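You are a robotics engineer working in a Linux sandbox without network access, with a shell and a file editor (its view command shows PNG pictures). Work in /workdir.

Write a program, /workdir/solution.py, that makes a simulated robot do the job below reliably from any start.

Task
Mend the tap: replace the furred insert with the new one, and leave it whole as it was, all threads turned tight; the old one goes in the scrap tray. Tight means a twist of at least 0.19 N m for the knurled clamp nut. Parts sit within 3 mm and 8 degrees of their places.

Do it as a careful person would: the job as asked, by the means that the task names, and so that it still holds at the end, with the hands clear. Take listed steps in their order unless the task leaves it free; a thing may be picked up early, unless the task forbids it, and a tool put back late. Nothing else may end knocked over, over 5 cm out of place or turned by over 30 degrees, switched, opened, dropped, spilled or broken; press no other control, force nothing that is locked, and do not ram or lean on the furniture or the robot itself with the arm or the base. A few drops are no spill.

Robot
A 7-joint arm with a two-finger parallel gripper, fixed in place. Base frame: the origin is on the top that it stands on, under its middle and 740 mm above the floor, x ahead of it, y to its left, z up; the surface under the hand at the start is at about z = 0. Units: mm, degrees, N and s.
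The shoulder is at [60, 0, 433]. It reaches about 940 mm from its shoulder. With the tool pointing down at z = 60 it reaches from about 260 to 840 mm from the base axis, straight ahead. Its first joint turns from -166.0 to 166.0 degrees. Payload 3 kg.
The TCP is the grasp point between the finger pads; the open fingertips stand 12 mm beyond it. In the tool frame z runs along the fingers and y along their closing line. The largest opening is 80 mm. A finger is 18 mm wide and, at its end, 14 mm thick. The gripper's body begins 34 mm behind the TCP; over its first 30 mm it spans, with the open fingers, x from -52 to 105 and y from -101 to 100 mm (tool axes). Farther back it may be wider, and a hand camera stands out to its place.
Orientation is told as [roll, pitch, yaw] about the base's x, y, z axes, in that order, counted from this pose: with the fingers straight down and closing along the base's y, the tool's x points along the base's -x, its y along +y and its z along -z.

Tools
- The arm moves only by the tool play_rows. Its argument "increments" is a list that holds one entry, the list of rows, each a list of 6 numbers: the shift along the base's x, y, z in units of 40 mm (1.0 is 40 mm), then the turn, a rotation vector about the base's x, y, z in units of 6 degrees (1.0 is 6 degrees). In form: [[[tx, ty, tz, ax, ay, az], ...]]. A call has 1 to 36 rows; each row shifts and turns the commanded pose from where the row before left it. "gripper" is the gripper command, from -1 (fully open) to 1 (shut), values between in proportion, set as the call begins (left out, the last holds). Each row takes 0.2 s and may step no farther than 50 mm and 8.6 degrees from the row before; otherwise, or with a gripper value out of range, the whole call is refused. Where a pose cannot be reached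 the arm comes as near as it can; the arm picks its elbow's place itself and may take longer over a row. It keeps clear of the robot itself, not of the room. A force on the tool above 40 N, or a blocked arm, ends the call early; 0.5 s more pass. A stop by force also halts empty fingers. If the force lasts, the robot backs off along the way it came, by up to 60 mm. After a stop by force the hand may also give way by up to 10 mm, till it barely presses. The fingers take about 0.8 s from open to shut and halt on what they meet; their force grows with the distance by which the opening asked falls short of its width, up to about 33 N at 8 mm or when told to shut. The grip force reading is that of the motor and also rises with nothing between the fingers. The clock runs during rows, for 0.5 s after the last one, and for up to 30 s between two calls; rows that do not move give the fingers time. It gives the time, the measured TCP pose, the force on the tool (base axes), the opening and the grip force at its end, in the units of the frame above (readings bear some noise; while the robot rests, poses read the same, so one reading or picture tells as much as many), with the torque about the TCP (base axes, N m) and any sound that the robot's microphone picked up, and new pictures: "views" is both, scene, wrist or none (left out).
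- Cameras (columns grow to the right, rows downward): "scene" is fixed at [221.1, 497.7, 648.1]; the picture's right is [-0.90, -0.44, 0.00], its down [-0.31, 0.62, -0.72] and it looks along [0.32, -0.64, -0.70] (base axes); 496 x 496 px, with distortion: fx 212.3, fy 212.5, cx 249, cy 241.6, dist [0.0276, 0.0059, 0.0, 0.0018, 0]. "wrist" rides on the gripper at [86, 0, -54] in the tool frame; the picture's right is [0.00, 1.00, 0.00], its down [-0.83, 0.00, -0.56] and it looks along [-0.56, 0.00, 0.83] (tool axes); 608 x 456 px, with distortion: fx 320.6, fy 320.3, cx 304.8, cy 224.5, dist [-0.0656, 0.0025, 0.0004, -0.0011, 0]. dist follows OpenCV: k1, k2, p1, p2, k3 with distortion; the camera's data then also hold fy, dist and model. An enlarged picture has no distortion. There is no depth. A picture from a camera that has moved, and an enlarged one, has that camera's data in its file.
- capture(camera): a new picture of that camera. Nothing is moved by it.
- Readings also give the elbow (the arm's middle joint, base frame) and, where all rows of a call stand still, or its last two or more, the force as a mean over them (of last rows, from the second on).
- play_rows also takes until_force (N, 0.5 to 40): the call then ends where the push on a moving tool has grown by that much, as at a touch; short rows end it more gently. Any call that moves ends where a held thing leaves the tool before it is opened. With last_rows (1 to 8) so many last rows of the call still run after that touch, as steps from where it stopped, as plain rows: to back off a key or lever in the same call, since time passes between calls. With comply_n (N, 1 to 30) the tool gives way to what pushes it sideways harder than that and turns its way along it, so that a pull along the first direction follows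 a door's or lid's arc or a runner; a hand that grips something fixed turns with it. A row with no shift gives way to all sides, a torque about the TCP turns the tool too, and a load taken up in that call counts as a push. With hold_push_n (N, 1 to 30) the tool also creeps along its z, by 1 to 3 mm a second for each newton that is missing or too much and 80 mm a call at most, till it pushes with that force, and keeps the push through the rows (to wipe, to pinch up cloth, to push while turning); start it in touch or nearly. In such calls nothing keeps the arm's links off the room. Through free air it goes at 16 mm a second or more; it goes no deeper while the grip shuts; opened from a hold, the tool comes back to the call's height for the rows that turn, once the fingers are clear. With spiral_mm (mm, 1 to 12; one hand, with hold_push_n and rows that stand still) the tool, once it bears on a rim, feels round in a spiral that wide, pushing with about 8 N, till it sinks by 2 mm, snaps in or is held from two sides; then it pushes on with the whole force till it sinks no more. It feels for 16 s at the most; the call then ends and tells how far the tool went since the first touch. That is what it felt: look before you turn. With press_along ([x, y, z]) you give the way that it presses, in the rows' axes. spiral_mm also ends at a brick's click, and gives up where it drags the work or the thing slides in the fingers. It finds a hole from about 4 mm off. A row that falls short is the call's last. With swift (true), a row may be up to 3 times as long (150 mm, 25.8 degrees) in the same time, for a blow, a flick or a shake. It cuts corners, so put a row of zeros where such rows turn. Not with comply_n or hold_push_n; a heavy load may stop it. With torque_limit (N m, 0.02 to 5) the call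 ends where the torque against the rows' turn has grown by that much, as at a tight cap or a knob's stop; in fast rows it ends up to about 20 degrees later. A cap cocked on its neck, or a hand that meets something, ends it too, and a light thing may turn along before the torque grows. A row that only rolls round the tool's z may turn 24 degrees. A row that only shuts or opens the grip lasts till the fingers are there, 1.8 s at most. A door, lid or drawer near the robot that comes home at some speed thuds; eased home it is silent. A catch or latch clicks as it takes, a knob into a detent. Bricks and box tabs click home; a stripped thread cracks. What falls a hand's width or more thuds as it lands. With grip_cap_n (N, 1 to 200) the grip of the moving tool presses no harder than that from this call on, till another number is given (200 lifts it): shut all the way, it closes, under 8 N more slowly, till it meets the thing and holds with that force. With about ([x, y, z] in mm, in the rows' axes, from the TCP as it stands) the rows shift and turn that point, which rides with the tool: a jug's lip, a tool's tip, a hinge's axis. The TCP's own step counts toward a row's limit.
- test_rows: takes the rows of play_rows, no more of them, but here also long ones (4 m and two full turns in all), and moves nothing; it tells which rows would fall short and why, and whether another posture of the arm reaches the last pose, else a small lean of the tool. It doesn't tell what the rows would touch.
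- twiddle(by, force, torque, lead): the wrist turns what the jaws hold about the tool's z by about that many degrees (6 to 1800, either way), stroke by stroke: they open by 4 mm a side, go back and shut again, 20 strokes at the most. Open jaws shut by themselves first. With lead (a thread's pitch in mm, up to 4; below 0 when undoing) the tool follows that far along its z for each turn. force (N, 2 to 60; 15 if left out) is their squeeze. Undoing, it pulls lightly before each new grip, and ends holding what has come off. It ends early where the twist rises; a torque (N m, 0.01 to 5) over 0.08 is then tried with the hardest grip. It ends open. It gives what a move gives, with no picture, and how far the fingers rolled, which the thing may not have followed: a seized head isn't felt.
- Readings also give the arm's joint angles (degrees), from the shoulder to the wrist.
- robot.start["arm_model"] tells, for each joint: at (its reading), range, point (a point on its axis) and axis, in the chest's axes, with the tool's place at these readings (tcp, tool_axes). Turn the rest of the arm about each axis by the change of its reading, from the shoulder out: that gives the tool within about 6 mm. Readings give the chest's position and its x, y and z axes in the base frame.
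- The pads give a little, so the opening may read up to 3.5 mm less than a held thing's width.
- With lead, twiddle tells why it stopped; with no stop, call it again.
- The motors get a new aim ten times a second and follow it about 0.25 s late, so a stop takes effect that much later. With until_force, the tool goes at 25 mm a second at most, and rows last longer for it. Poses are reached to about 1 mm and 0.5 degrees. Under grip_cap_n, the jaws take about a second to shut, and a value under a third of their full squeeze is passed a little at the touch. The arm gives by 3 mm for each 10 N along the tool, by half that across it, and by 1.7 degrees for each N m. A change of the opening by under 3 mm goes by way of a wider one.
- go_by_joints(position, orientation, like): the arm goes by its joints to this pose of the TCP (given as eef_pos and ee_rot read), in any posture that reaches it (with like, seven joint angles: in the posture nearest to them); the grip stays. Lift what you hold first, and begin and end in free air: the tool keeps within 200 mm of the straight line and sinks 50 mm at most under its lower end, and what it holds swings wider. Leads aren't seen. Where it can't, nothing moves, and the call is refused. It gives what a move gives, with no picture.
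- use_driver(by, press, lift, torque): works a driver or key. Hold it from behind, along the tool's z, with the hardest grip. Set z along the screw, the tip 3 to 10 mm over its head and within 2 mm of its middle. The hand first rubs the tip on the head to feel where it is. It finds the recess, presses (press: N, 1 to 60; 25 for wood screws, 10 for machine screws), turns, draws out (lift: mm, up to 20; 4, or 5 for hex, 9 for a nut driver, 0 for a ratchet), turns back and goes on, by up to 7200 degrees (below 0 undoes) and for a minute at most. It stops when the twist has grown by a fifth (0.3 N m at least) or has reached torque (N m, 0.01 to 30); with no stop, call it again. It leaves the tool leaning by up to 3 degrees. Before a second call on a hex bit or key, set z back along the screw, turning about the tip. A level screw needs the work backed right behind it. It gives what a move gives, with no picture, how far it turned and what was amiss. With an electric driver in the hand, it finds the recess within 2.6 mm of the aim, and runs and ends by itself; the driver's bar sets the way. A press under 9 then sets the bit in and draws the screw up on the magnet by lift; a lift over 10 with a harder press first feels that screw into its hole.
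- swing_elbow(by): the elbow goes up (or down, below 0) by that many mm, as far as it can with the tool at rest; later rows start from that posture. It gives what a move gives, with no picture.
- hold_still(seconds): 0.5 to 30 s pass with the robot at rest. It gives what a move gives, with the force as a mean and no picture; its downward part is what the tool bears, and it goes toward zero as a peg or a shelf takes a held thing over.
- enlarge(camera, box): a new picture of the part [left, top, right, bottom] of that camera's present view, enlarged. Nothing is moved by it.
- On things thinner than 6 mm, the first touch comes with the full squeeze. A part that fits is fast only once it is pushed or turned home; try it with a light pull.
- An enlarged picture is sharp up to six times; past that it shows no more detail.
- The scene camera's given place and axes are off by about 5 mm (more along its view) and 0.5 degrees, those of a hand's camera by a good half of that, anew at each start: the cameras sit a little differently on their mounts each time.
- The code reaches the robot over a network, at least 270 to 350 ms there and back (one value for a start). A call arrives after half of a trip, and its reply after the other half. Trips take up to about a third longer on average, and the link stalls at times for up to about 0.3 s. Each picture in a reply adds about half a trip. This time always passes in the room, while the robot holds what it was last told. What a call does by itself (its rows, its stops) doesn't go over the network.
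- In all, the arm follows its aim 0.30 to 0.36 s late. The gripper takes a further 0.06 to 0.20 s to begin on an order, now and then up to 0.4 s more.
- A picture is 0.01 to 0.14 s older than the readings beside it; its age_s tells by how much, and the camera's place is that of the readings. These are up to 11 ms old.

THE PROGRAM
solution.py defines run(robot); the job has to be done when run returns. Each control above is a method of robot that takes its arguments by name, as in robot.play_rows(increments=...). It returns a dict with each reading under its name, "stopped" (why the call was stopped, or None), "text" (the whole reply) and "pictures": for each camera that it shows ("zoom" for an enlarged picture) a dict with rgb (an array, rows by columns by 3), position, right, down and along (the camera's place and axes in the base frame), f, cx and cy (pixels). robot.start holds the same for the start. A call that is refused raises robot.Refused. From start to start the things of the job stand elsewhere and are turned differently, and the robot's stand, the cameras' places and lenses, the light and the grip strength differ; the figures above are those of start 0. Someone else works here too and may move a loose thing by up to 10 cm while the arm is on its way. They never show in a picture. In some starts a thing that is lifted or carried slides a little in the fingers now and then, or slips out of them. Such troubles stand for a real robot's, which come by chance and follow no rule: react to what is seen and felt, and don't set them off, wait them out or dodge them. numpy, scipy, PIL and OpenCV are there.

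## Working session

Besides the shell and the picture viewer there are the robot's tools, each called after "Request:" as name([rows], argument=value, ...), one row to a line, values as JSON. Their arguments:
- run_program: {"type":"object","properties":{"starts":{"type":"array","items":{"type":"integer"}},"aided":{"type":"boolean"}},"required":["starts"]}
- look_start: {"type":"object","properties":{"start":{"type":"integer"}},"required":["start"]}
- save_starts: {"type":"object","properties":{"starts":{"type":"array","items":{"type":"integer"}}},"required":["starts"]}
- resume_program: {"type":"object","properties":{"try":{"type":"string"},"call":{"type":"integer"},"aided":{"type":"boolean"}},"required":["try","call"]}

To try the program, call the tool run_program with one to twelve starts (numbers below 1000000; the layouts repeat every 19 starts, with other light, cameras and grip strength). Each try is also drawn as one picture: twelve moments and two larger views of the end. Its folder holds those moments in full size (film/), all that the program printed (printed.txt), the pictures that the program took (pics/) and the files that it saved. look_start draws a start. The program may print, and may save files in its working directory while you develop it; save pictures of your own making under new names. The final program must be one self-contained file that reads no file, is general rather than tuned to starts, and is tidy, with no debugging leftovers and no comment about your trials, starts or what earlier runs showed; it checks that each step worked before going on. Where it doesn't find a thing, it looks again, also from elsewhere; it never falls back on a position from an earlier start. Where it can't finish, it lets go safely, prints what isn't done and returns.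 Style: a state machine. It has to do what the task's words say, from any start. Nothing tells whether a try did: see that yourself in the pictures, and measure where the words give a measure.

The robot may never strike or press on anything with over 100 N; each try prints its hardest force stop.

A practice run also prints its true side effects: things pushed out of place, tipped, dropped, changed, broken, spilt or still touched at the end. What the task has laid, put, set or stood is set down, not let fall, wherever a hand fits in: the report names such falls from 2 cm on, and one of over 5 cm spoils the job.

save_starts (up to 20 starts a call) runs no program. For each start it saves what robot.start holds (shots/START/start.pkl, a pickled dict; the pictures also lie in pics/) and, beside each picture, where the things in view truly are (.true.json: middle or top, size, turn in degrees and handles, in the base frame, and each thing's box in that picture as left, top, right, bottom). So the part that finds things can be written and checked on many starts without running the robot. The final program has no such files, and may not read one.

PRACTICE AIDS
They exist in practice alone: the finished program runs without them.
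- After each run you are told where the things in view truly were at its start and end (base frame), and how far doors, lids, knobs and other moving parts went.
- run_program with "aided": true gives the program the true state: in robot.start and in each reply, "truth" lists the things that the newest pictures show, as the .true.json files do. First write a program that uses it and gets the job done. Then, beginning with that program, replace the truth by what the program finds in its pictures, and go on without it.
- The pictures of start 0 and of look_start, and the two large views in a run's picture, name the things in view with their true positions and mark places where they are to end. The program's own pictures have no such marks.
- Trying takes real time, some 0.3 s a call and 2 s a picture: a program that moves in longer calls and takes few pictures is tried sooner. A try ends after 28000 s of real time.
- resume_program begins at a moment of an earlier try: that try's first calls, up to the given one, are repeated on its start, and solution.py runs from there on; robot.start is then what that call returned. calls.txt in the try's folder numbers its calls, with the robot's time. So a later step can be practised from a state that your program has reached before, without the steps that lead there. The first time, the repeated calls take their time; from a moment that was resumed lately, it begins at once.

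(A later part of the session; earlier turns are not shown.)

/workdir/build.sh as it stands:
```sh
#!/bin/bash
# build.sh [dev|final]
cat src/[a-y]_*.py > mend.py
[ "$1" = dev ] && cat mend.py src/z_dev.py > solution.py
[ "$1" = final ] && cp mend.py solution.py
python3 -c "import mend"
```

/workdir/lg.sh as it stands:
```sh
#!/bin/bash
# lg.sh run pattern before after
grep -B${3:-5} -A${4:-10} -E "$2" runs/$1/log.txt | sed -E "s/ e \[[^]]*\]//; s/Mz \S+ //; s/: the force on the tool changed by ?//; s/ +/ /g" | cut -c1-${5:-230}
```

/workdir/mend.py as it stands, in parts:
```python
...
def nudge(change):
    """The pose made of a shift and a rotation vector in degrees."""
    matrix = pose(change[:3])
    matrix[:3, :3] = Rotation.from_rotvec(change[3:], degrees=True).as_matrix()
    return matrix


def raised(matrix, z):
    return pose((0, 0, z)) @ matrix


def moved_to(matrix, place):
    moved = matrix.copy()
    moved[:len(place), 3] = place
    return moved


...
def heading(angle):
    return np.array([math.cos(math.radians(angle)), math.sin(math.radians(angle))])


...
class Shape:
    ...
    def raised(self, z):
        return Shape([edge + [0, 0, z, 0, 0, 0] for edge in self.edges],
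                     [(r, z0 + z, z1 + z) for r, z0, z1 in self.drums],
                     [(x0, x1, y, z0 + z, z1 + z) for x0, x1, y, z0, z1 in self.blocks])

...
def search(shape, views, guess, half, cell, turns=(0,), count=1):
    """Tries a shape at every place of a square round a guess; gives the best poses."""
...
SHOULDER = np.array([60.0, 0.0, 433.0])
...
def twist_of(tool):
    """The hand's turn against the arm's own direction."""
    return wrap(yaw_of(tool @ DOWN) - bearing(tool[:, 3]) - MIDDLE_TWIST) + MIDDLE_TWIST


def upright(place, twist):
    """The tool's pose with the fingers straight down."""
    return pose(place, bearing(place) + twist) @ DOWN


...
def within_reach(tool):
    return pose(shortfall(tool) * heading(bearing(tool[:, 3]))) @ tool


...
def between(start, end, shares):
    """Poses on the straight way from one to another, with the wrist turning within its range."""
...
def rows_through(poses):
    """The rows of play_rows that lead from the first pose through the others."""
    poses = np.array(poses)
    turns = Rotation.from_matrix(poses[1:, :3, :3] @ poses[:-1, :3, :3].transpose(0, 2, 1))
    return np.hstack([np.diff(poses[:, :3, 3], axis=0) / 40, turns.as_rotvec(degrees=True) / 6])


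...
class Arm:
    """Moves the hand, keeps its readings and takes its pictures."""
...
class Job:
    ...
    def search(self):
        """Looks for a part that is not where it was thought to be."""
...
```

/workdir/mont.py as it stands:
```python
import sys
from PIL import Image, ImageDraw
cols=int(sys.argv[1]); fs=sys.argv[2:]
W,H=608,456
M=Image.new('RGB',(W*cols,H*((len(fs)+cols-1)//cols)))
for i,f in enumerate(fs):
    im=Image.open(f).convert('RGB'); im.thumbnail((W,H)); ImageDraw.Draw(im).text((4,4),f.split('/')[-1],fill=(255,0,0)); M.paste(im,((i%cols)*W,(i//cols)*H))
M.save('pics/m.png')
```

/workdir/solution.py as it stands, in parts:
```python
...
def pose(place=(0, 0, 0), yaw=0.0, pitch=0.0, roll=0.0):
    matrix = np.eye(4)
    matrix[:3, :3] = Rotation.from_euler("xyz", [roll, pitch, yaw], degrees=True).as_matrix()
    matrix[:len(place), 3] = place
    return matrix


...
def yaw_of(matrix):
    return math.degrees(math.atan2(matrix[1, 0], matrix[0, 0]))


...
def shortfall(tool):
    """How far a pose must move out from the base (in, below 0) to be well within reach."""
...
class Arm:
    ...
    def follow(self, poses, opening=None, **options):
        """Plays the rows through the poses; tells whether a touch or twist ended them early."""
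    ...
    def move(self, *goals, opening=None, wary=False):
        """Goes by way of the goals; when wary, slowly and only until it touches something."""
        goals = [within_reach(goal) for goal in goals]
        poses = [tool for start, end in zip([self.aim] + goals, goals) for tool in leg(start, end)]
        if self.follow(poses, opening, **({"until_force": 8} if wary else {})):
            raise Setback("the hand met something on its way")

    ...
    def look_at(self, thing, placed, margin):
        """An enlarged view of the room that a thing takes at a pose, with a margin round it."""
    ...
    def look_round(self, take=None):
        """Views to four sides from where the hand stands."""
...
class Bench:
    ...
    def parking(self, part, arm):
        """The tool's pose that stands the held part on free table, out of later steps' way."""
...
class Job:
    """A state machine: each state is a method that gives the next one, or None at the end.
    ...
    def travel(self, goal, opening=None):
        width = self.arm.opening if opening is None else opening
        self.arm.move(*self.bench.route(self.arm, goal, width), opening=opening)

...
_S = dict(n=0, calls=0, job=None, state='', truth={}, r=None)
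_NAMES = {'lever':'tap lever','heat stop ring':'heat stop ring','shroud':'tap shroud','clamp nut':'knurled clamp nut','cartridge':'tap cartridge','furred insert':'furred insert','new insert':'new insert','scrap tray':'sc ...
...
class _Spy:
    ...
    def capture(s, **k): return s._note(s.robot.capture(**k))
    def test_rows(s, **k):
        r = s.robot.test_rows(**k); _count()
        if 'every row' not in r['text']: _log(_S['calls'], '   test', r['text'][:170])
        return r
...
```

View /workdir/runs/030_start68/film.png

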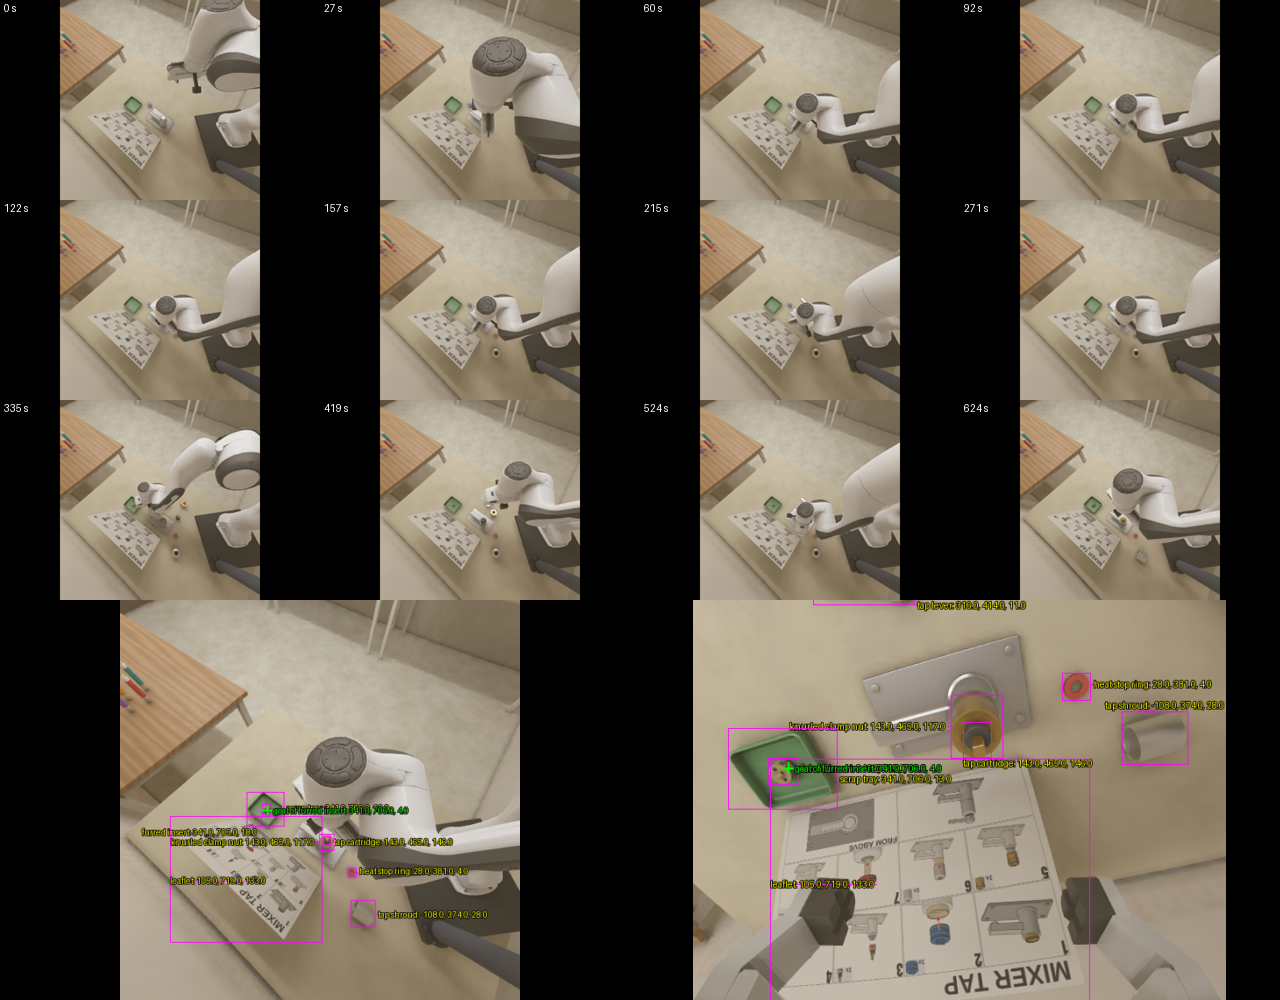

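```bash
cd /workdir && ./lg.sh 030_start50 'Slipped' 3 0; grep -E 'locate new|locate shroud' runs/030_start50/log.txt | cut -c1-170 | head -14; grep -E 'locate clamp' runs/030_start68/log.txt | cut -c1-170; echo; ./lg.sh 030_start58 'askew' 9 0 200; echo; grep -h -A1 'not seen on the tap' runs/030_start{59,35}/log.txt | cut -c1-200
```

```text
67 n1 {'gripper': 1.0} t 145.3 p [419.7, -457.6, 150.1] r [0.0, 0.0, -0.1] F [-0.4, 0.5, 0.1] w 55.1 f 31.4 j -55 32 3 119 -4 28 -49 
== lift shroud tries 0
68 n22 {'until_f': 15} t 148.1 p [419.4, -456.9, 177.5] r [0.0, 0.0, -0.1] F [-0.3, -0.2, -0.5] w 13.1 f 32.3 j -55 29 3 120 -3 31 -50 STOP stopped in row 10: the force on the tool changed b 
!! Slipped the shroud slipped from the fingers
--
186 n6 {'until_f': 15} t 403.0 p [408.4, -266.2, 48.7] r [0.3, 0.0, 7.2] F [0.3, 0.2, -0.6] w 33.8 f 32.4 j -36 37 -0 141 7 2 -50 
== fit new insert tries 0
187 n16 t 407.2 p [417.6, -447.1, 139.0] r [0.3, -0.2, 70.3] F [-0.6, -0.6, 0.2] w 0.0 f 23.9 j -60 33 8 120 -10 27 -115 STOP stopped in row 16: the held thing left the tool; t ['heard: thud']
!! Slipped the new insert slipped from the fingers
    locate shroud guess (418.3 -458.0 88.0 y134.8 t0.0) -> (419.3 -457.4 88.0 y134.8 t0.0) [0.76, 0.14] TRUE [419.0, -458.0, 121.0] y135.0 t0
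    locate shroud guess (418.3 -458.0 88.0 y134.8 t0.0) -> (418.9 -457.2 88.0 y134.8 t0.0) [0.78, 0.18] TRUE [418.0, -458.0, 121.0] y136.0 t0
    locate shroud guess (529.3 -289.0 0.0 y149.9 t0.0) -> (529.4 -288.2 0.0 y149.9 t0.0) [0.93] TRUE [529.0, -289.0, 33.0] y151.0 t0
    locate new insert guess (352.2 -293.9 0.0 y0.0 t0.0) -> None [0.05, 0.01] TRUE [408.0, -266.0, 14.0] y68.0 t0
    locate new insert guess (408.6 -265.9 0.0 y0.0 t0.0) -> (408.9 -265.4 0.0 y67.4 t0.0) [1.0, 0.29] TRUE [408.0, -266.0, 14.0] y68.0 t0
    locate new insert guess (418.8 -458.1 88.0 y134.8 t0.0) -> None [0.5, 0.4] TRUE [414.0, -371.0, 22.0] y100.0 t0
    locate new insert guess (414.4 -370.1 0.0 y130.5 t0.0) -> None [0.43, 0.21] TRUE [414.0, -371.0, 22.0] y100.0 t0
    locate new insert guess (409.7 -367.8 0.0 y130.5 t0.0) -> None [0.47, 0.09] TRUE [414.0, -371.0, 22.0] y100.0 t0
    locate new insert guess (414.7 -369.9 0.0 y130.5 t0.0) -> None [0.42, 0.26] TRUE [414.0, -371.0, 22.0] y100.0 t0
    locate new insert guess (415.6 -363.2 0.0 y130.5 t0.0) -> None [0.48, 0.31] TRUE [414.0, -371.0, 22.0] y100.0 t0
    locate new insert guess (417.5 -446.9 115.0 y130.5 t0.2) -> None [0.25, 0.21] TRUE [414.0, -371.0, 22.0] y100.0 t0
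    locate new insert guess (418.8 -458.1 88.0 y134.8 t0.0) -> None [0.51, 0.38] TRUE [414.0, -371.0, 22.0] y100.0 t0
    locate new insert guess (414.1 -370.1 0.0 y130.5 t0.0) -> None [0.44, 0.31] TRUE [414.0, -371.0, 22.0] y100.0 t0
    locate new insert guess (409.6 -367.5 0.0 y130.5 t0.0) -> None [0.4, 0.25] TRUE [414.0, -371.0, 22.0] y100.0 t0
    locate clamp nut guess (267.8 261.0 0.0 y-150.3 t0.0) -> (267.4 261.0 0.0 y-150.3 t0.0) [0.89, 0.13] TRUE [268.0, 261.0, 28.0] y92.0 t0
    locate clamp nut guess (267.4 261.0 0.0 y-150.3 t0.0) -> (267.3 261.0 0.0 y-150.3 t0.0) [0.9, 0.16] TRUE [268.0, 261.0, 28.0] y92.0 t0
    locate clamp nut guess (206.1 366.3 0.0 y-75.6 t0.0) -> (206.1 366.5 0.0 y-75.6 t0.0) [0.89, 0.14] TRUE [206.0, 366.0, 28.0] y166.0 t0
    locate clamp nut guess (142.6 465.5 89.0 y45.1 t0.0) -> (142.3 465.6 89.0 y45.1 t0.0) [0.77, 0.21] TRUE [143.0, 465.0, 117.0] y-77.0 t0

338 pic 046_fit_lever
 locate_held lever guess (383.6 -495.7 197.9 y135.2 t0.2) -> (383.6 -496.3 197.3 y135.3 t0.3) [0.7, 0.72] TRUE [358.0, -471.0, 210.0] y135.0 t0
339 n5 t 681.9 p [383.3, -493.5, 201.4] r [0.3, 0.1, -44.6] F [0.9, -0.2, -1.8] w 37.6 f 34.5 j -50 27 -6 118 6 35 -16 
340 n11 {'until_f': 5} t 684.8 p [382.9, -493.9, 179.5] r [0.3, 0.1, -44.6] F [-0.9, 0.6, 0.1] w 37.6 f 33.6 j -50 30 -6 118 6 33 -16 STOP stopped in row 11: the force on the tool changed b 
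341 n1 {'gripper': -0.54} t 686.2 p [382.9, -493.9, 179.4] r [0.3, 0.1, -44.6] F [1.0, 0.0, 0.1] w 61.4 f 0.0 j -50 30 -6 118 6 33 -16 
== check lever tries 0
342 n3 t 687.8 p [383.7, -494.0, 243.4] r [0.3, 0.1, -44.6] F [0.2, -0.4, -0.8] w 61.4 f 0.1 j -50 22 -8 118 5 40 -16 
343 pic 047_check_leverz
 locate lever guess (382.7 -494.5 164.5 y135.4 t3.0) -> (370.6 -503.8 164.5 y135.3 t3.0) [0.65, 0.66] TRUE [357.0, -468.0, 175.0] y135.0 t3
!! Setback the lever sits askew
--
 locate_held lever guess (382.2 -494.2 197.2 y135.1 t0.1) -> (382.3 -494.6 197.0 y134.8 t0.3) [0.68, 0.7] TRUE [357.0, -469.0, 210.0] y135.0 t0
357 n5 t 712.7 p [383.6, -492.5, 199.6] r [0.0, 2.9, -44.9] F [-1.2, -0.3, -1.6] w 37.6 f 33.6 j -48 28 -8 116 6 39 -15 
358 n3 t 714.2 p [382.2, -494.0, 200.2] r [-0.1, 3.5, -44.4] F [-0.7, -0.1, -0.6] w 37.6 f 33.5 j -48 28 -9 116 5 40 -16 
359 n11 {'until_f': 5} t 717.3 p [382.3, -493.7, 177.8] r [-0.1, 3.5, -44.4] F [-0.4, 0.3, 0.5] w 37.6 f 34.0 j -48 31 -8 116 6 37 -16 STOP stopped in row 11: the force on the tool changed b 
360 n1 {'gripper': -0.54} t 718.7 p [381.7, -493.9, 177.6] r [-0.1, 3.5, -44.4] F [0.0, -1.1, 0.2] w 61.3 f 0.0 j -48 31 -8 116 6 37 -16 
== check lever tries 1
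361 n3 t 720.2 p [380.2, -495.9, 242.5] r [-0.1, 3.5, -44.4] F [-0.5, 0.1, 0.2] w 61.3 f 0.1 j -48 24 -10 116 4 44 -15 
362 pic 050_check_leverz
 locate lever guess (382.7 -494.5 164.5 y135.3 t3.0) -> (383.0 -493.8 164.5 y140.7 t3.0) [0.63, 0.5] TRUE [355.0, -470.0, 176.0] y140.0 t2
!! Setback the lever sits askew

!! Setback the clamp nut was not seen on the tap
   tap (569.8 -78.7 0.0 y-180.0 t0.0) tray (259.4 -110.6 0.0 y-0.6 t0.0) new (334.6 77.1 0.0 y0.0 t0.0) cam [ 0.51 -1.32 -3.91  0.04  0.36  0.3 ] TRUE [709.0, -28.0, 33.0] y120.0 t0 cpu 0.7
--
!! Setback the clamp nut was not seen on the tap
   tap (71.8 -620.0 0.0 y90.0 t0.0) tray (38.9 -310.0 0.0 y89.8 t0.0) new (87.4 -454.7 0.0 y0.0 t0.0) cam [ 3.57 -1.26 -3.07 -0.18 -0.07  0.07] TRUE [302.0, -510.0, 33.0] y120.0 t0 cpu 0.7
```

```bash
cd /workdir && for s in 56 34; do grep -v '   test' runs/030_start$s/log.txt > /tmp/l.txt; grep -B3 -A3 'a pose was out' /tmp/l.txt | sed -E "s/ e \[[^]]*\]//; s/F \[[^]]*\] Mz \S+ //; s/out of reach, approached as far as the arm can://; s/ +/ /g" | cut -c1-260; grep '   test' runs/030_start$s/log.txt | cut -d' ' -f2- | sed -E 's/short by.*degrees//' | sort | uniq -c | cut -c1-200; done; grep -c go_by runs/030*/log.txt; grep -h go_by runs/030*/log.txt | cut -c1-170 | head -12
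```

```text
143 pic 026_scrap_furred
 locate scrap tray guess (260.0 -112.5 0.0 y-0.3 t0.0) -> (260.0 -107.5 0.0 y0.1 t0.0) [0.81, 0.41] TRUE [260.0, -108.0, 13.0] y180.0 t0
145 n4 t 306.9 p [295.5, -120.0, 82.0] r [3.9, -6.6, -60.1] w 33.5 f 44.6 j -24 32 -3 173 -2 -33 35 [' row 4 (row 4: joint 4, 6 at its end (1 is at the shoulder); short by 8.0 mm and 0.0 degrees)']
!! Setback a pose was out of reach
== back_off furred insert tries 1
== lift furred insert tries 1
146 n8 {'until_f': 15} t 309.4 p [315.5, -131.2, 108.0] r [3.8, -6.6, -60.1] w 33.5 f 44.2 j -24 23 -3 173 -2 -23 35 
--
163 pic 027_scrap_furred
 locate scrap tray guess (260.0 -107.5 0.0 y0.1 t0.0) -> (260.0 -107.8 0.0 y0.3 t0.0) [0.79, 0.41] TRUE [260.0, -108.0, 13.0] y180.0 t0
165 n4 t 320.9 p [295.0, -123.7, 82.1] r [4.1, -6.7, -60.5] w 33.5 f 43.6 j -25 32 -3 173 -2 -33 35 [' row 4 (row 4: joint 4, 6 at its end (1 is at the shoulder); short by 7.0 mm and 0.0 degrees)']
!! Setback a pose was out of reach
== back_off furred insert tries 2
== lift furred insert tries 2
166 n8 {'until_f': 15} t 323.4 p [313.9, -132.2, 106.8] r [4.0, -6.7, -60.5] w 33.5 f 43.8 j -25 23 -3 173 -2 -24 35 
     24    test would fall short: row 6 (row 6: joint 4 at its end (1 is at the shoulder); ; another posture of the arm reaches the last pose)
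     27    test would fall short: row 6 (row 6: joint 4, 6 at its end (1 is at the shoulder); ; another posture of the arm reaches the last pose)
     15    test would fall short: row 6 (row 6: the arm would meet the robot's body; ; another posture of the arm reaches the last pose)
142 pic 026_scrap_furred
 locate scrap tray guess (259.7 -112.0 0.0 y-0.3 t0.0) -> (259.8 -107.8 0.0 y0.2 t0.0) [0.9] TRUE [260.0, -108.0, 13.0] y180.0 t0
144 n4 t 321.7 p [294.9, -121.6, 80.8] r [4.3, -6.5, -60.4] w 33.8 f 31.0 j -27 32 -1 173 -1 -33 33 [' row 4 (row 4: joint 4, 6 at its end (1 is at the shoulder); short by 9.0 mm and 0.0 degrees)']
!! Setback a pose was out of reach
== back_off furred insert tries 1
== lift furred insert tries 1
145 n8 {'until_f': 15} t 324.4 p [314.6, -131.6, 105.1] r [4.3, -6.5, -60.4] w 33.8 f 30.6 j -27 24 -1 173 -1 -24 33 
--
166 pic 027_scrap_furred
 locate scrap tray guess (259.8 -107.8 0.0 y0.2 t0.0) -> (260.1 -107.2 0.0 y0.1 t0.0) [0.89, 0.48] TRUE [260.0, -108.0, 13.0] y180.0 t0
168 n9 t 340.1 p [295.0, -121.7, 80.7] r [3.9, -6.5, -60.5] w 33.8 f 31.4 j -26 32 -1 173 0 -32 33 [' row 9 (row 9: joint 4, 6 at its end (1 is at the shoulder); short by 9.0 mm and 0.0 degrees)']
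!! Setback a pose was out of reach
== back_off furred insert tries 2
== lift furred insert tries 2
169 n8 {'until_f': 15} t 342.8 p [314.4, -131.4, 105.4] r [3.9, -6.5, -60.5] w 33.8 f 31.0 j -26 23 -1 173 0 -24 33 
--
197 pic 028_scrap_furred
 locate scrap tray guess (260.1 -107.2 0.0 y0.1 t0.0) -> (259.7 -107.6 0.0 y-0.0 t0.0) [0.93, 0.69] TRUE [260.0, -108.0, 13.0] y180.0 t0
224 n4 t 368.0 p [296.3, -122.4, 82.5] r [4.3, -6.8, -60.5] w 33.8 f 30.8 j -27 32 -0 173 -0 -33 33 [' row 4 (row 4: joint 4, 6 at its end (1 is at the shoulder); short by 11.0 mm and 0.0 degrees)']
!! Setback a pose was out of reach
== back_off furred insert tries 3
== lift furred insert tries 3
225 n8 {'until_f': 15} t 370.6 p [314.6, -132.4, 107.0] r [4.3, -6.7, -60.6] w 33.8 f 30.7 j -27 23 -1 173 -0 -24 33 
     44    test would fall short: row 6 (row 6: joint 4 at its end (1 is at the shoulder); ; another posture of the arm reaches the last pose)
     41    test would fall short: row 6 (row 6: joint 4, 6 at its end (1 is at the shoulder); ; another posture of the arm reaches the last pose)
     30    test would fall short: row 6 (row 6: the arm would meet the robot's body; ; another posture of the arm reaches the last pose)
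runs/030_start34/log.txt:0
runs/030_start35/log.txt:2
runs/030_start50/log.txt:1
runs/030_start51/log.txt:1
runs/030_start52/log.txt:3
runs/030_start56/log.txt:0
runs/030_start58/log.txt:1
runs/030_start59/log.txt:1
runs/030_start61/log.txt:1
runs/030_start63/log.txt:1
runs/030_start64/log.txt:3
runs/030_start68/log.txt:1
131    go_by_joints [-112.3, 15.7, 25.4, 105.9, -7.7, 59.7, -39.9] -> [-87.1, 14.5, -1.8, 105.7, 0.3, 59.9, -45.2] t 279.1 e [ 0.4 -0.1 -0.5] 
183    go_by_joints [-115.5, 16.3, 29.0, 105.7, -9.0, 60.4, -39.2] -> [-87.2, 14.4, -1.8, 105.8, 0.6, 59.9, -45.6] t 385.4 e [0.4 0.2 0. ] 
29    go_by_joints [59.9, -25.8, -104.9, 113.2, -28.3, 62.8, -25.8] -> [-48.2, 7.9, -3.9, 114.8, 0.7, 57.2, -45.5] t 64.6 e [-0.2  0.  -0.2] 
135    go_by_joints [54.5, 17.7, 27.4, 103.4, -9.0, 60.8, -39.0] -> [76.8, 16.4, 2.8, 102.9, -1.0, 60.8, -44.3] t 299.9 e [0.4 0.  0. ] 
44    go_by_joints [-6.2, -14.5, 28.5, 139.2, 8.5, 54.1, -51.3] -> [22.0, -12.8, 0.9, 139.4, 0.2, 53.5, -45.0] t 95.9 e [-0.   0.  -0.5] 
119    go_by_joints [-16.1, -16.3, 37.8, 139.3, 12.3, 53.9, -54.7] -> [22.0, -12.9, 1.0, 139.6, 0.1, 53.1, -45.0] t 269.6 e [-0.2  0.1  0. ] 
278    go_by_joints [60.0, -16.1, -36.0, 139.4, -11.7, 54.3, -36.2] -> [22.9, -12.9, 0.0, 139.4, -0.1, 53.4, -45.2] t 593.7 e [ 0.1 -0.1  0.3] 
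29    go_by_joints [-29.6, 10.7, -28.6, 112.6, 6.0, 58.3, -49.2] -> [-58.1, 9.4, 1.4, 112.6, -0.3, 58.1, -44.7] t 58.9 e [-0.1 -0.1  0.2] 
84    go_by_joints [-65.4, -5.0, 55.8, 128.4, 5.3, 54.5, -49.0] -> [-15.3, -2.8, 6.5, 128.2, 0.7, 54.5, -45.5] t 175.5 e [0.2 0.2 0.4] 
29    go_by_joints [59.4, -27.3, -103.8, 112.9, -29.7, 63.8, -24.7] -> [-47.9, 8.0, -4.2, 114.6, 0.6, 57.2, -45.6] t 65.4 e [ 0.1 -0.1  0. ] 
45    go_by_joints [13.0, 16.5, -64.1, 114.4, 17.3, 59.6, -57.3] -> [-44.9, 7.6, -2.2, 115.1, 0.2, 57.4, -45.2] t 96.9 e [ 0.  -0.1 -0.1] 
117    go_by_joints [12.2, -0.9, 34.2, 125.8, 0.7, 55.0, -45.6] -> [12.2, -0.9, 34.2, 125.8, 0.7, 55.0, -45.7] t 269.2 e [-0.5  0.   0.1] 
```

```bash
cd /workdir && cat > /tmp/probe.py <<'E'

def run(robot):
    class Spy:
        start = dict(robot.start, pictures=robot.capture(camera="wrist")["pictures"])
    arm = Arm(Spy)
    print(arm.aim[:3,3], twist_of(arm.aim))
    for r in (215, 230, 245, 260):
      for lean in (0, -10):
        out = []
        for tw in range(-90, 181, 30):
            place = np.r_[SHOULDER[:2] + r * heading(-28), 28]
            tool = moved_to(nudge(np.r_[0,0,0, lean*np.r_[heading(-28-90),0]]) @ upright(place, tw), place)
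            ends = [raised(end, max(0, 220 - end[2, 3])) for end in (arm.aim, tool)]
            way = [within_reach(step) for step in between(*ends, np.linspace(0, 1, 5))]
            rows = rows_through([arm.aim] + way + [raised(tool, -5)])
            t = robot.test_rows(increments=[rows.tolist()])["text"]
            import re
            m = re.search(r'\(row (\d): (.*?)[;(].*?short by (\d+)', t)
            out.append('%d:%s' % (tw, 'ok' if not m else m[1] + ('B' if 'body' in m[2] else 'j' + ''.join(re.findall(r'\d', m[2]))) + '/' + m[3]))
        print(r, lean, ' '.join(out))
E
cat mend.py /tmp/probe.py > solution.py; grep -B8 -A14 '^143 ' runs/030_start56/log.txt | cut -c1-200 | head -8; python3 mont.py 3 runs/030_start58/047_check_leverz.png runs/030_start58/050_check_leverz.png $(ls runs/030_start50/*search_newz.png | sed -n 4p) $(ls runs/030_start59/*find_axis*.png | head -3)
```

```text
136  n5  t 288.5 p [569.4, -79.3, 138.9] e [-0.5 -1.4 -0.6] r [-0.1, -0.1, 30.2] F [-1.0, 0.1, 0.4] Mz 0.01 w 60.0 f 0.1 j -10 27 1 133 -1 20 -38  
137  n3  t 290.1 p [569.9, -77.0, 138.8] e [-0.   0.9 -0.7] r [-0.1, -0.1, 30.2] F [0.3, 0.6, 0.0] Mz 0.0 w 60.0 f 0.0 j -10 27 1 133 -1 20 -38  
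138  n8 {'until_f': 10} t 292.7 p [570.4, -77.7, 113.0] e [ 0.5 -0.1  0.5] r [-0.2, -0.1, 30.2] F [0.0, -0.3, -0.3] Mz -0.01 w 60.0 f 0.1 j -10 31 1 131 -1 17 -38  
139  n1 {'gripper': 1.0} t 294.2 p [570.3, -77.7, 112.8] e [ 0.4 -0.1  0.3] r [-0.1, -0.1, 30.2] F [-0.2, 0.0, -0.5] Mz -0.01 w 33.5 f 43.8 j -10 31 1 131 -1 17 -38  
== lift furred insert tries 0
140  n6 {'until_f': 15} t 296.4 p [569.9, -76.8, 134.1] e [-0.   0.8  0.6] r [-0.1, -0.1, 30.2] F [0.0, 0.5, 0.4] Mz 0.02 w 33.5 f 44.3 j -10 28 1 133 -1 20 -38  
== scrap furred insert tries 0
142  n21  t 302.9 p [289.5, -128.3, 94.6] e [1.7 0.  0.8] r [-0.3, 0.0, -59.7] F [-0.1, 0.2, 0.1] Mz 0.01 w 33.5 f 44.3 j -43 24 22 171 35 -16 3  
```

Request:
resume_program(try="030_start56", call=143)

```text
start 56: the program ran to its end; ended at 329 s after 81 calls; force stops 0; side effects: ut tap worn is still touched; picture: runs/031_start56/film.png
truly, at the start (base frame, mm): new insert middle [311.0, 120.0, 14.0], turned 28.0 degrees; tap shroud middle [570.0, -78.0, 121.0], turned 180.0 degrees; tap lever middle [533.0, -78.0, 176.0], turned 180.0 degrees; scrap tray top [260.0, -108.0, 4.0], turned 180.0 degrees; scrap tray middle [260.0, -108.0, 13.0], turned 180.0 degrees
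truly, at the end (base frame, mm): new insert middle [311.0, 120.0, 14.0], turned 28.0 degrees; tap cartridge middle [695.0, 121.0, 36.0], turned -178.0 degrees; pressure ring middle [695.0, 121.0, 28.0], turned -178.0 degrees; tap shroud middle [710.0, -28.0, 33.0], turned 120.0 degrees; heat stop ring middle [711.0, -133.0, 4.0], turned -179.0 degrees; tap lever middle [522.0, 76.0, 11.0], turned -180.0 degrees; knurled clamp nut middle [680.0, -224.0, 28.0], turned -119.0 degrees; furred insert middle [289.0, -128.0, 84.0], turned 90.0 degrees; scrap tray top [260.0, -108.0, 4.0], turned 180.0 degrees; scrap tray middle [260.0, -108.0, 13.0], turned 180.0 degrees; leaflet middle [199.0, -334.0, 133.0], turned -169.0 degrees
[ 289.5 -128.5   93.7] -30.754974882814054
215 0 -90:ok -60:ok -30:ok 0:6B/4 30:6B/11 60:ok 90:5j67/2 120:4j67/2 150:4j67/2 180:4j67/2
215 -10 -90:5j56/11 -60:5j56/11 -30:5j56/11 0:5j56/11 30:5j56/12 60:5j56/10 90:4j56/4 120:4j67/7 150:3j67/2 180:3j67/3
230 0 -90:ok -60:ok -30:ok 0:ok 30:ok 60:ok 90:5j67/2 120:4j67/2 150:4j67/2 180:4j67/2
230 -10 -90:5j56/11 -60:5j56/11 -30:5j56/11 0:5j56/11 30:5j56/12 60:5j56/10 90:4j56/4 120:4j67/7 150:3j67/2 180:3j67/3
245 0 -90:ok -60:ok -30:ok 0:ok 30:ok 60:ok 90:5j67/2 120:4j67/2 150:4j67/2 180:4j67/2
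245 -10 -90:5j56/11 -60:5j56/11 -30:5j56/11 0:5j56/11 30:5j56/11 60:5j56/10 90:4j56/4 120:4j67/7 150:3j67/2 180:3j67/3
260 0 -90:ok -60:ok -30:ok 0:ok 30:ok 60:ok 90:5j67/2 120:4j67/2 150:4j67/2 180:4j67/2
260 -10 -90:5j56/11 -60:5j56/11 -30:5j56/11 0:5j56/11 30:5j56/12 60:5j56/10 90:4j567/4 120:4j67/7 150:3j67/2 180:3j67/3
```

View /workdir/pics/m.png

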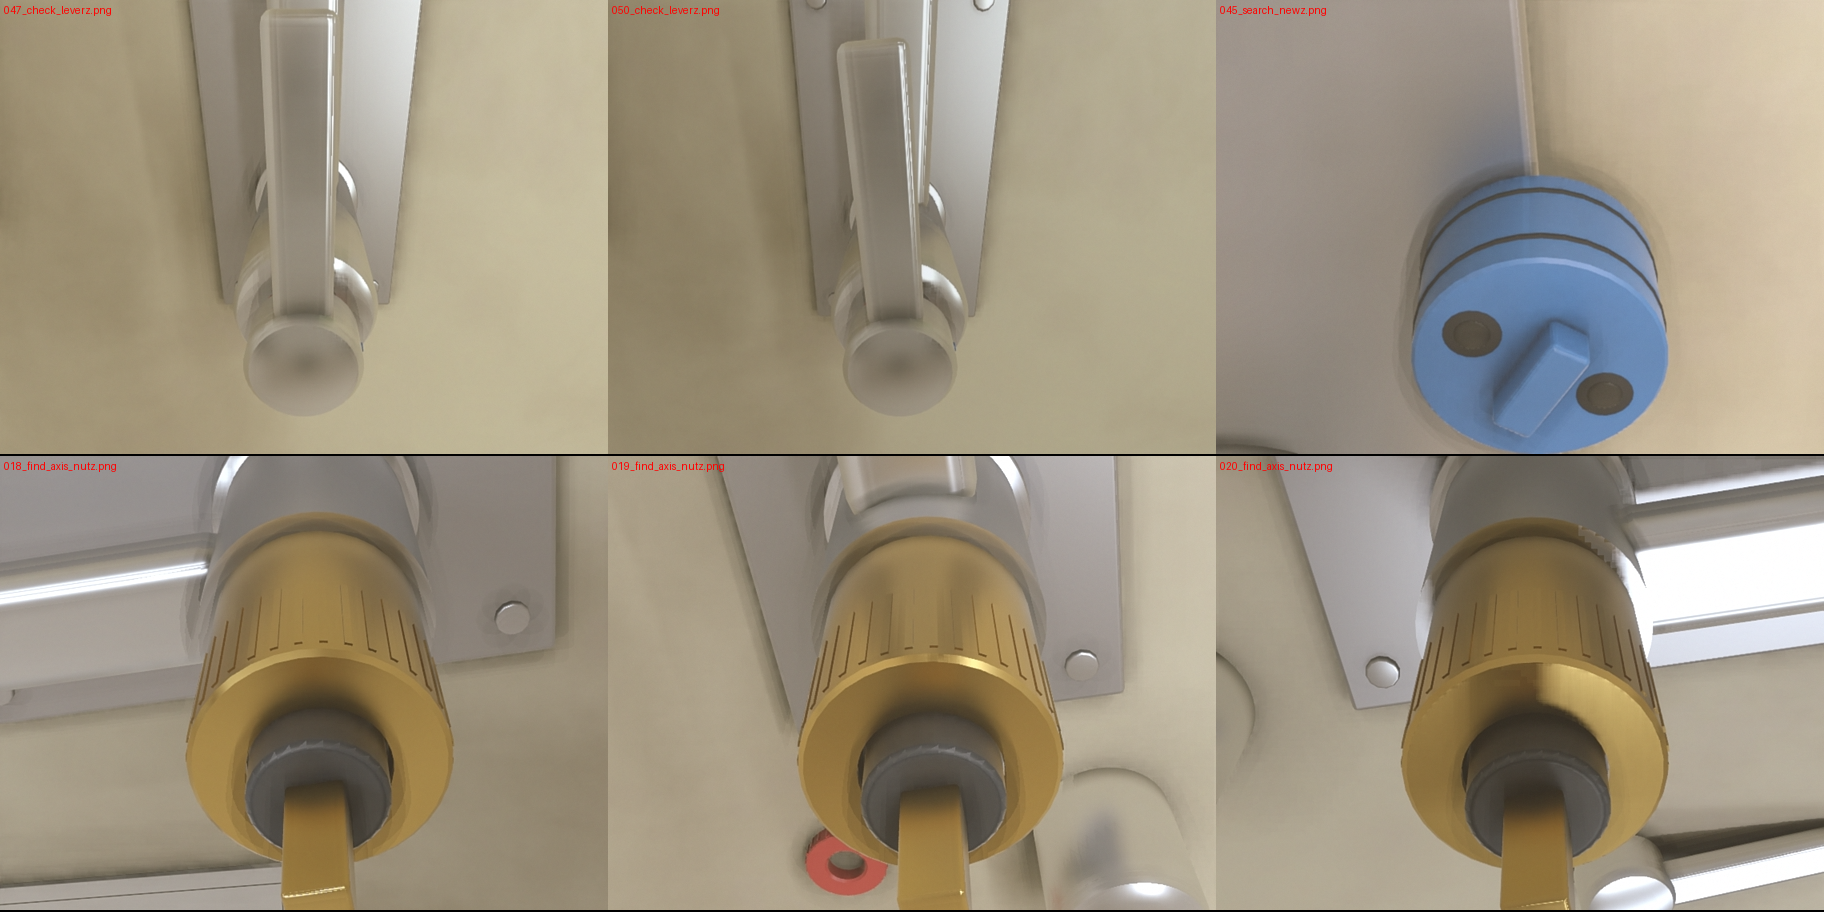

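```bash
cd /workdir && cat > /tmp/drop.py <<'E'

import random
_rng = random.Random(0)
def _drop(self):
    arm, part = self.arm, self.part
    _S['state'] = 'drop'
    tool = self.bench.parking(part, arm)
    top = raised(tool, _rng.uniform(90, 190))
    self.travel(top)
    tip = _rng.choice([0, 0, 25, 50]); way = heading(_rng.uniform(0, 360))
    if part.name == 'lever': way = heading(yaw_of(part.pose))
    tipped = moved_to(nudge(np.r_[0, 0, 0, tip * way, 0]) @ arm.aim, arm.aim[:3, 3])
    try: arm.move(tipped)
    except Setback: pass
    arm.part = None
    d = heading(_rng.uniform(0, 360))
    poses = [pose(d * 30 * k) @ arm.aim for k in (1, 1.5)]
    try: arm.follow(poses, opening=arm.opening + 12)
    except Setback: pass
    arm.move(raised(arm.aim, 350 - arm.aim[2, 3]), upright((*top[:2, 3], 350), twist_of(arm.aim)), opening=80)
    _S['truth'].pop(_NAMES[part.name], None)
    arm.look_round()
    t = _S['truth'].get(_NAMES[part.name])
    print('DROP', part.name, 'tip', tip, 'from', np.round(top[:3, 3]), '->', t and (t['centre'], t['yaw'], t.get('tilt')), _S['truth'].get('pressure ring', {}).get('centre') if part.name == 'cartridge' else '')
    if t:
        c = np.array(t['centre']); part.pose = pose(c[:2])
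        if c[2] > 0 and norm(c[:2] - top[:2, 3]) < 150 and shortfall(upright((*c[:2], 300), 45)) == 0:
            _S['state'] = 'near'
            arm.move(upright((*c[:2], 300), twist_of(arm.aim)))
            arm.look_round(lambda: arm.look_at(self.things.shroud, pose(c[:2]), 60 if part.name == 'lever' else 25))
    self.steps.pop(0); self.tries = 0
    return self.look if self.deliver != self.fit or self.part is self.things.new else None
_carry = Job.carry
Job.carry = lambda self: (lambda: _drop(self))
_run = run
def run(robot):
    _rng.seed(int(robot.start['pictures']['wrist']['rgb'].sum()))
    _run(robot)
E
./build.sh dev; cat /tmp/drop.py >> solution.py
```

```text
(no output)
```

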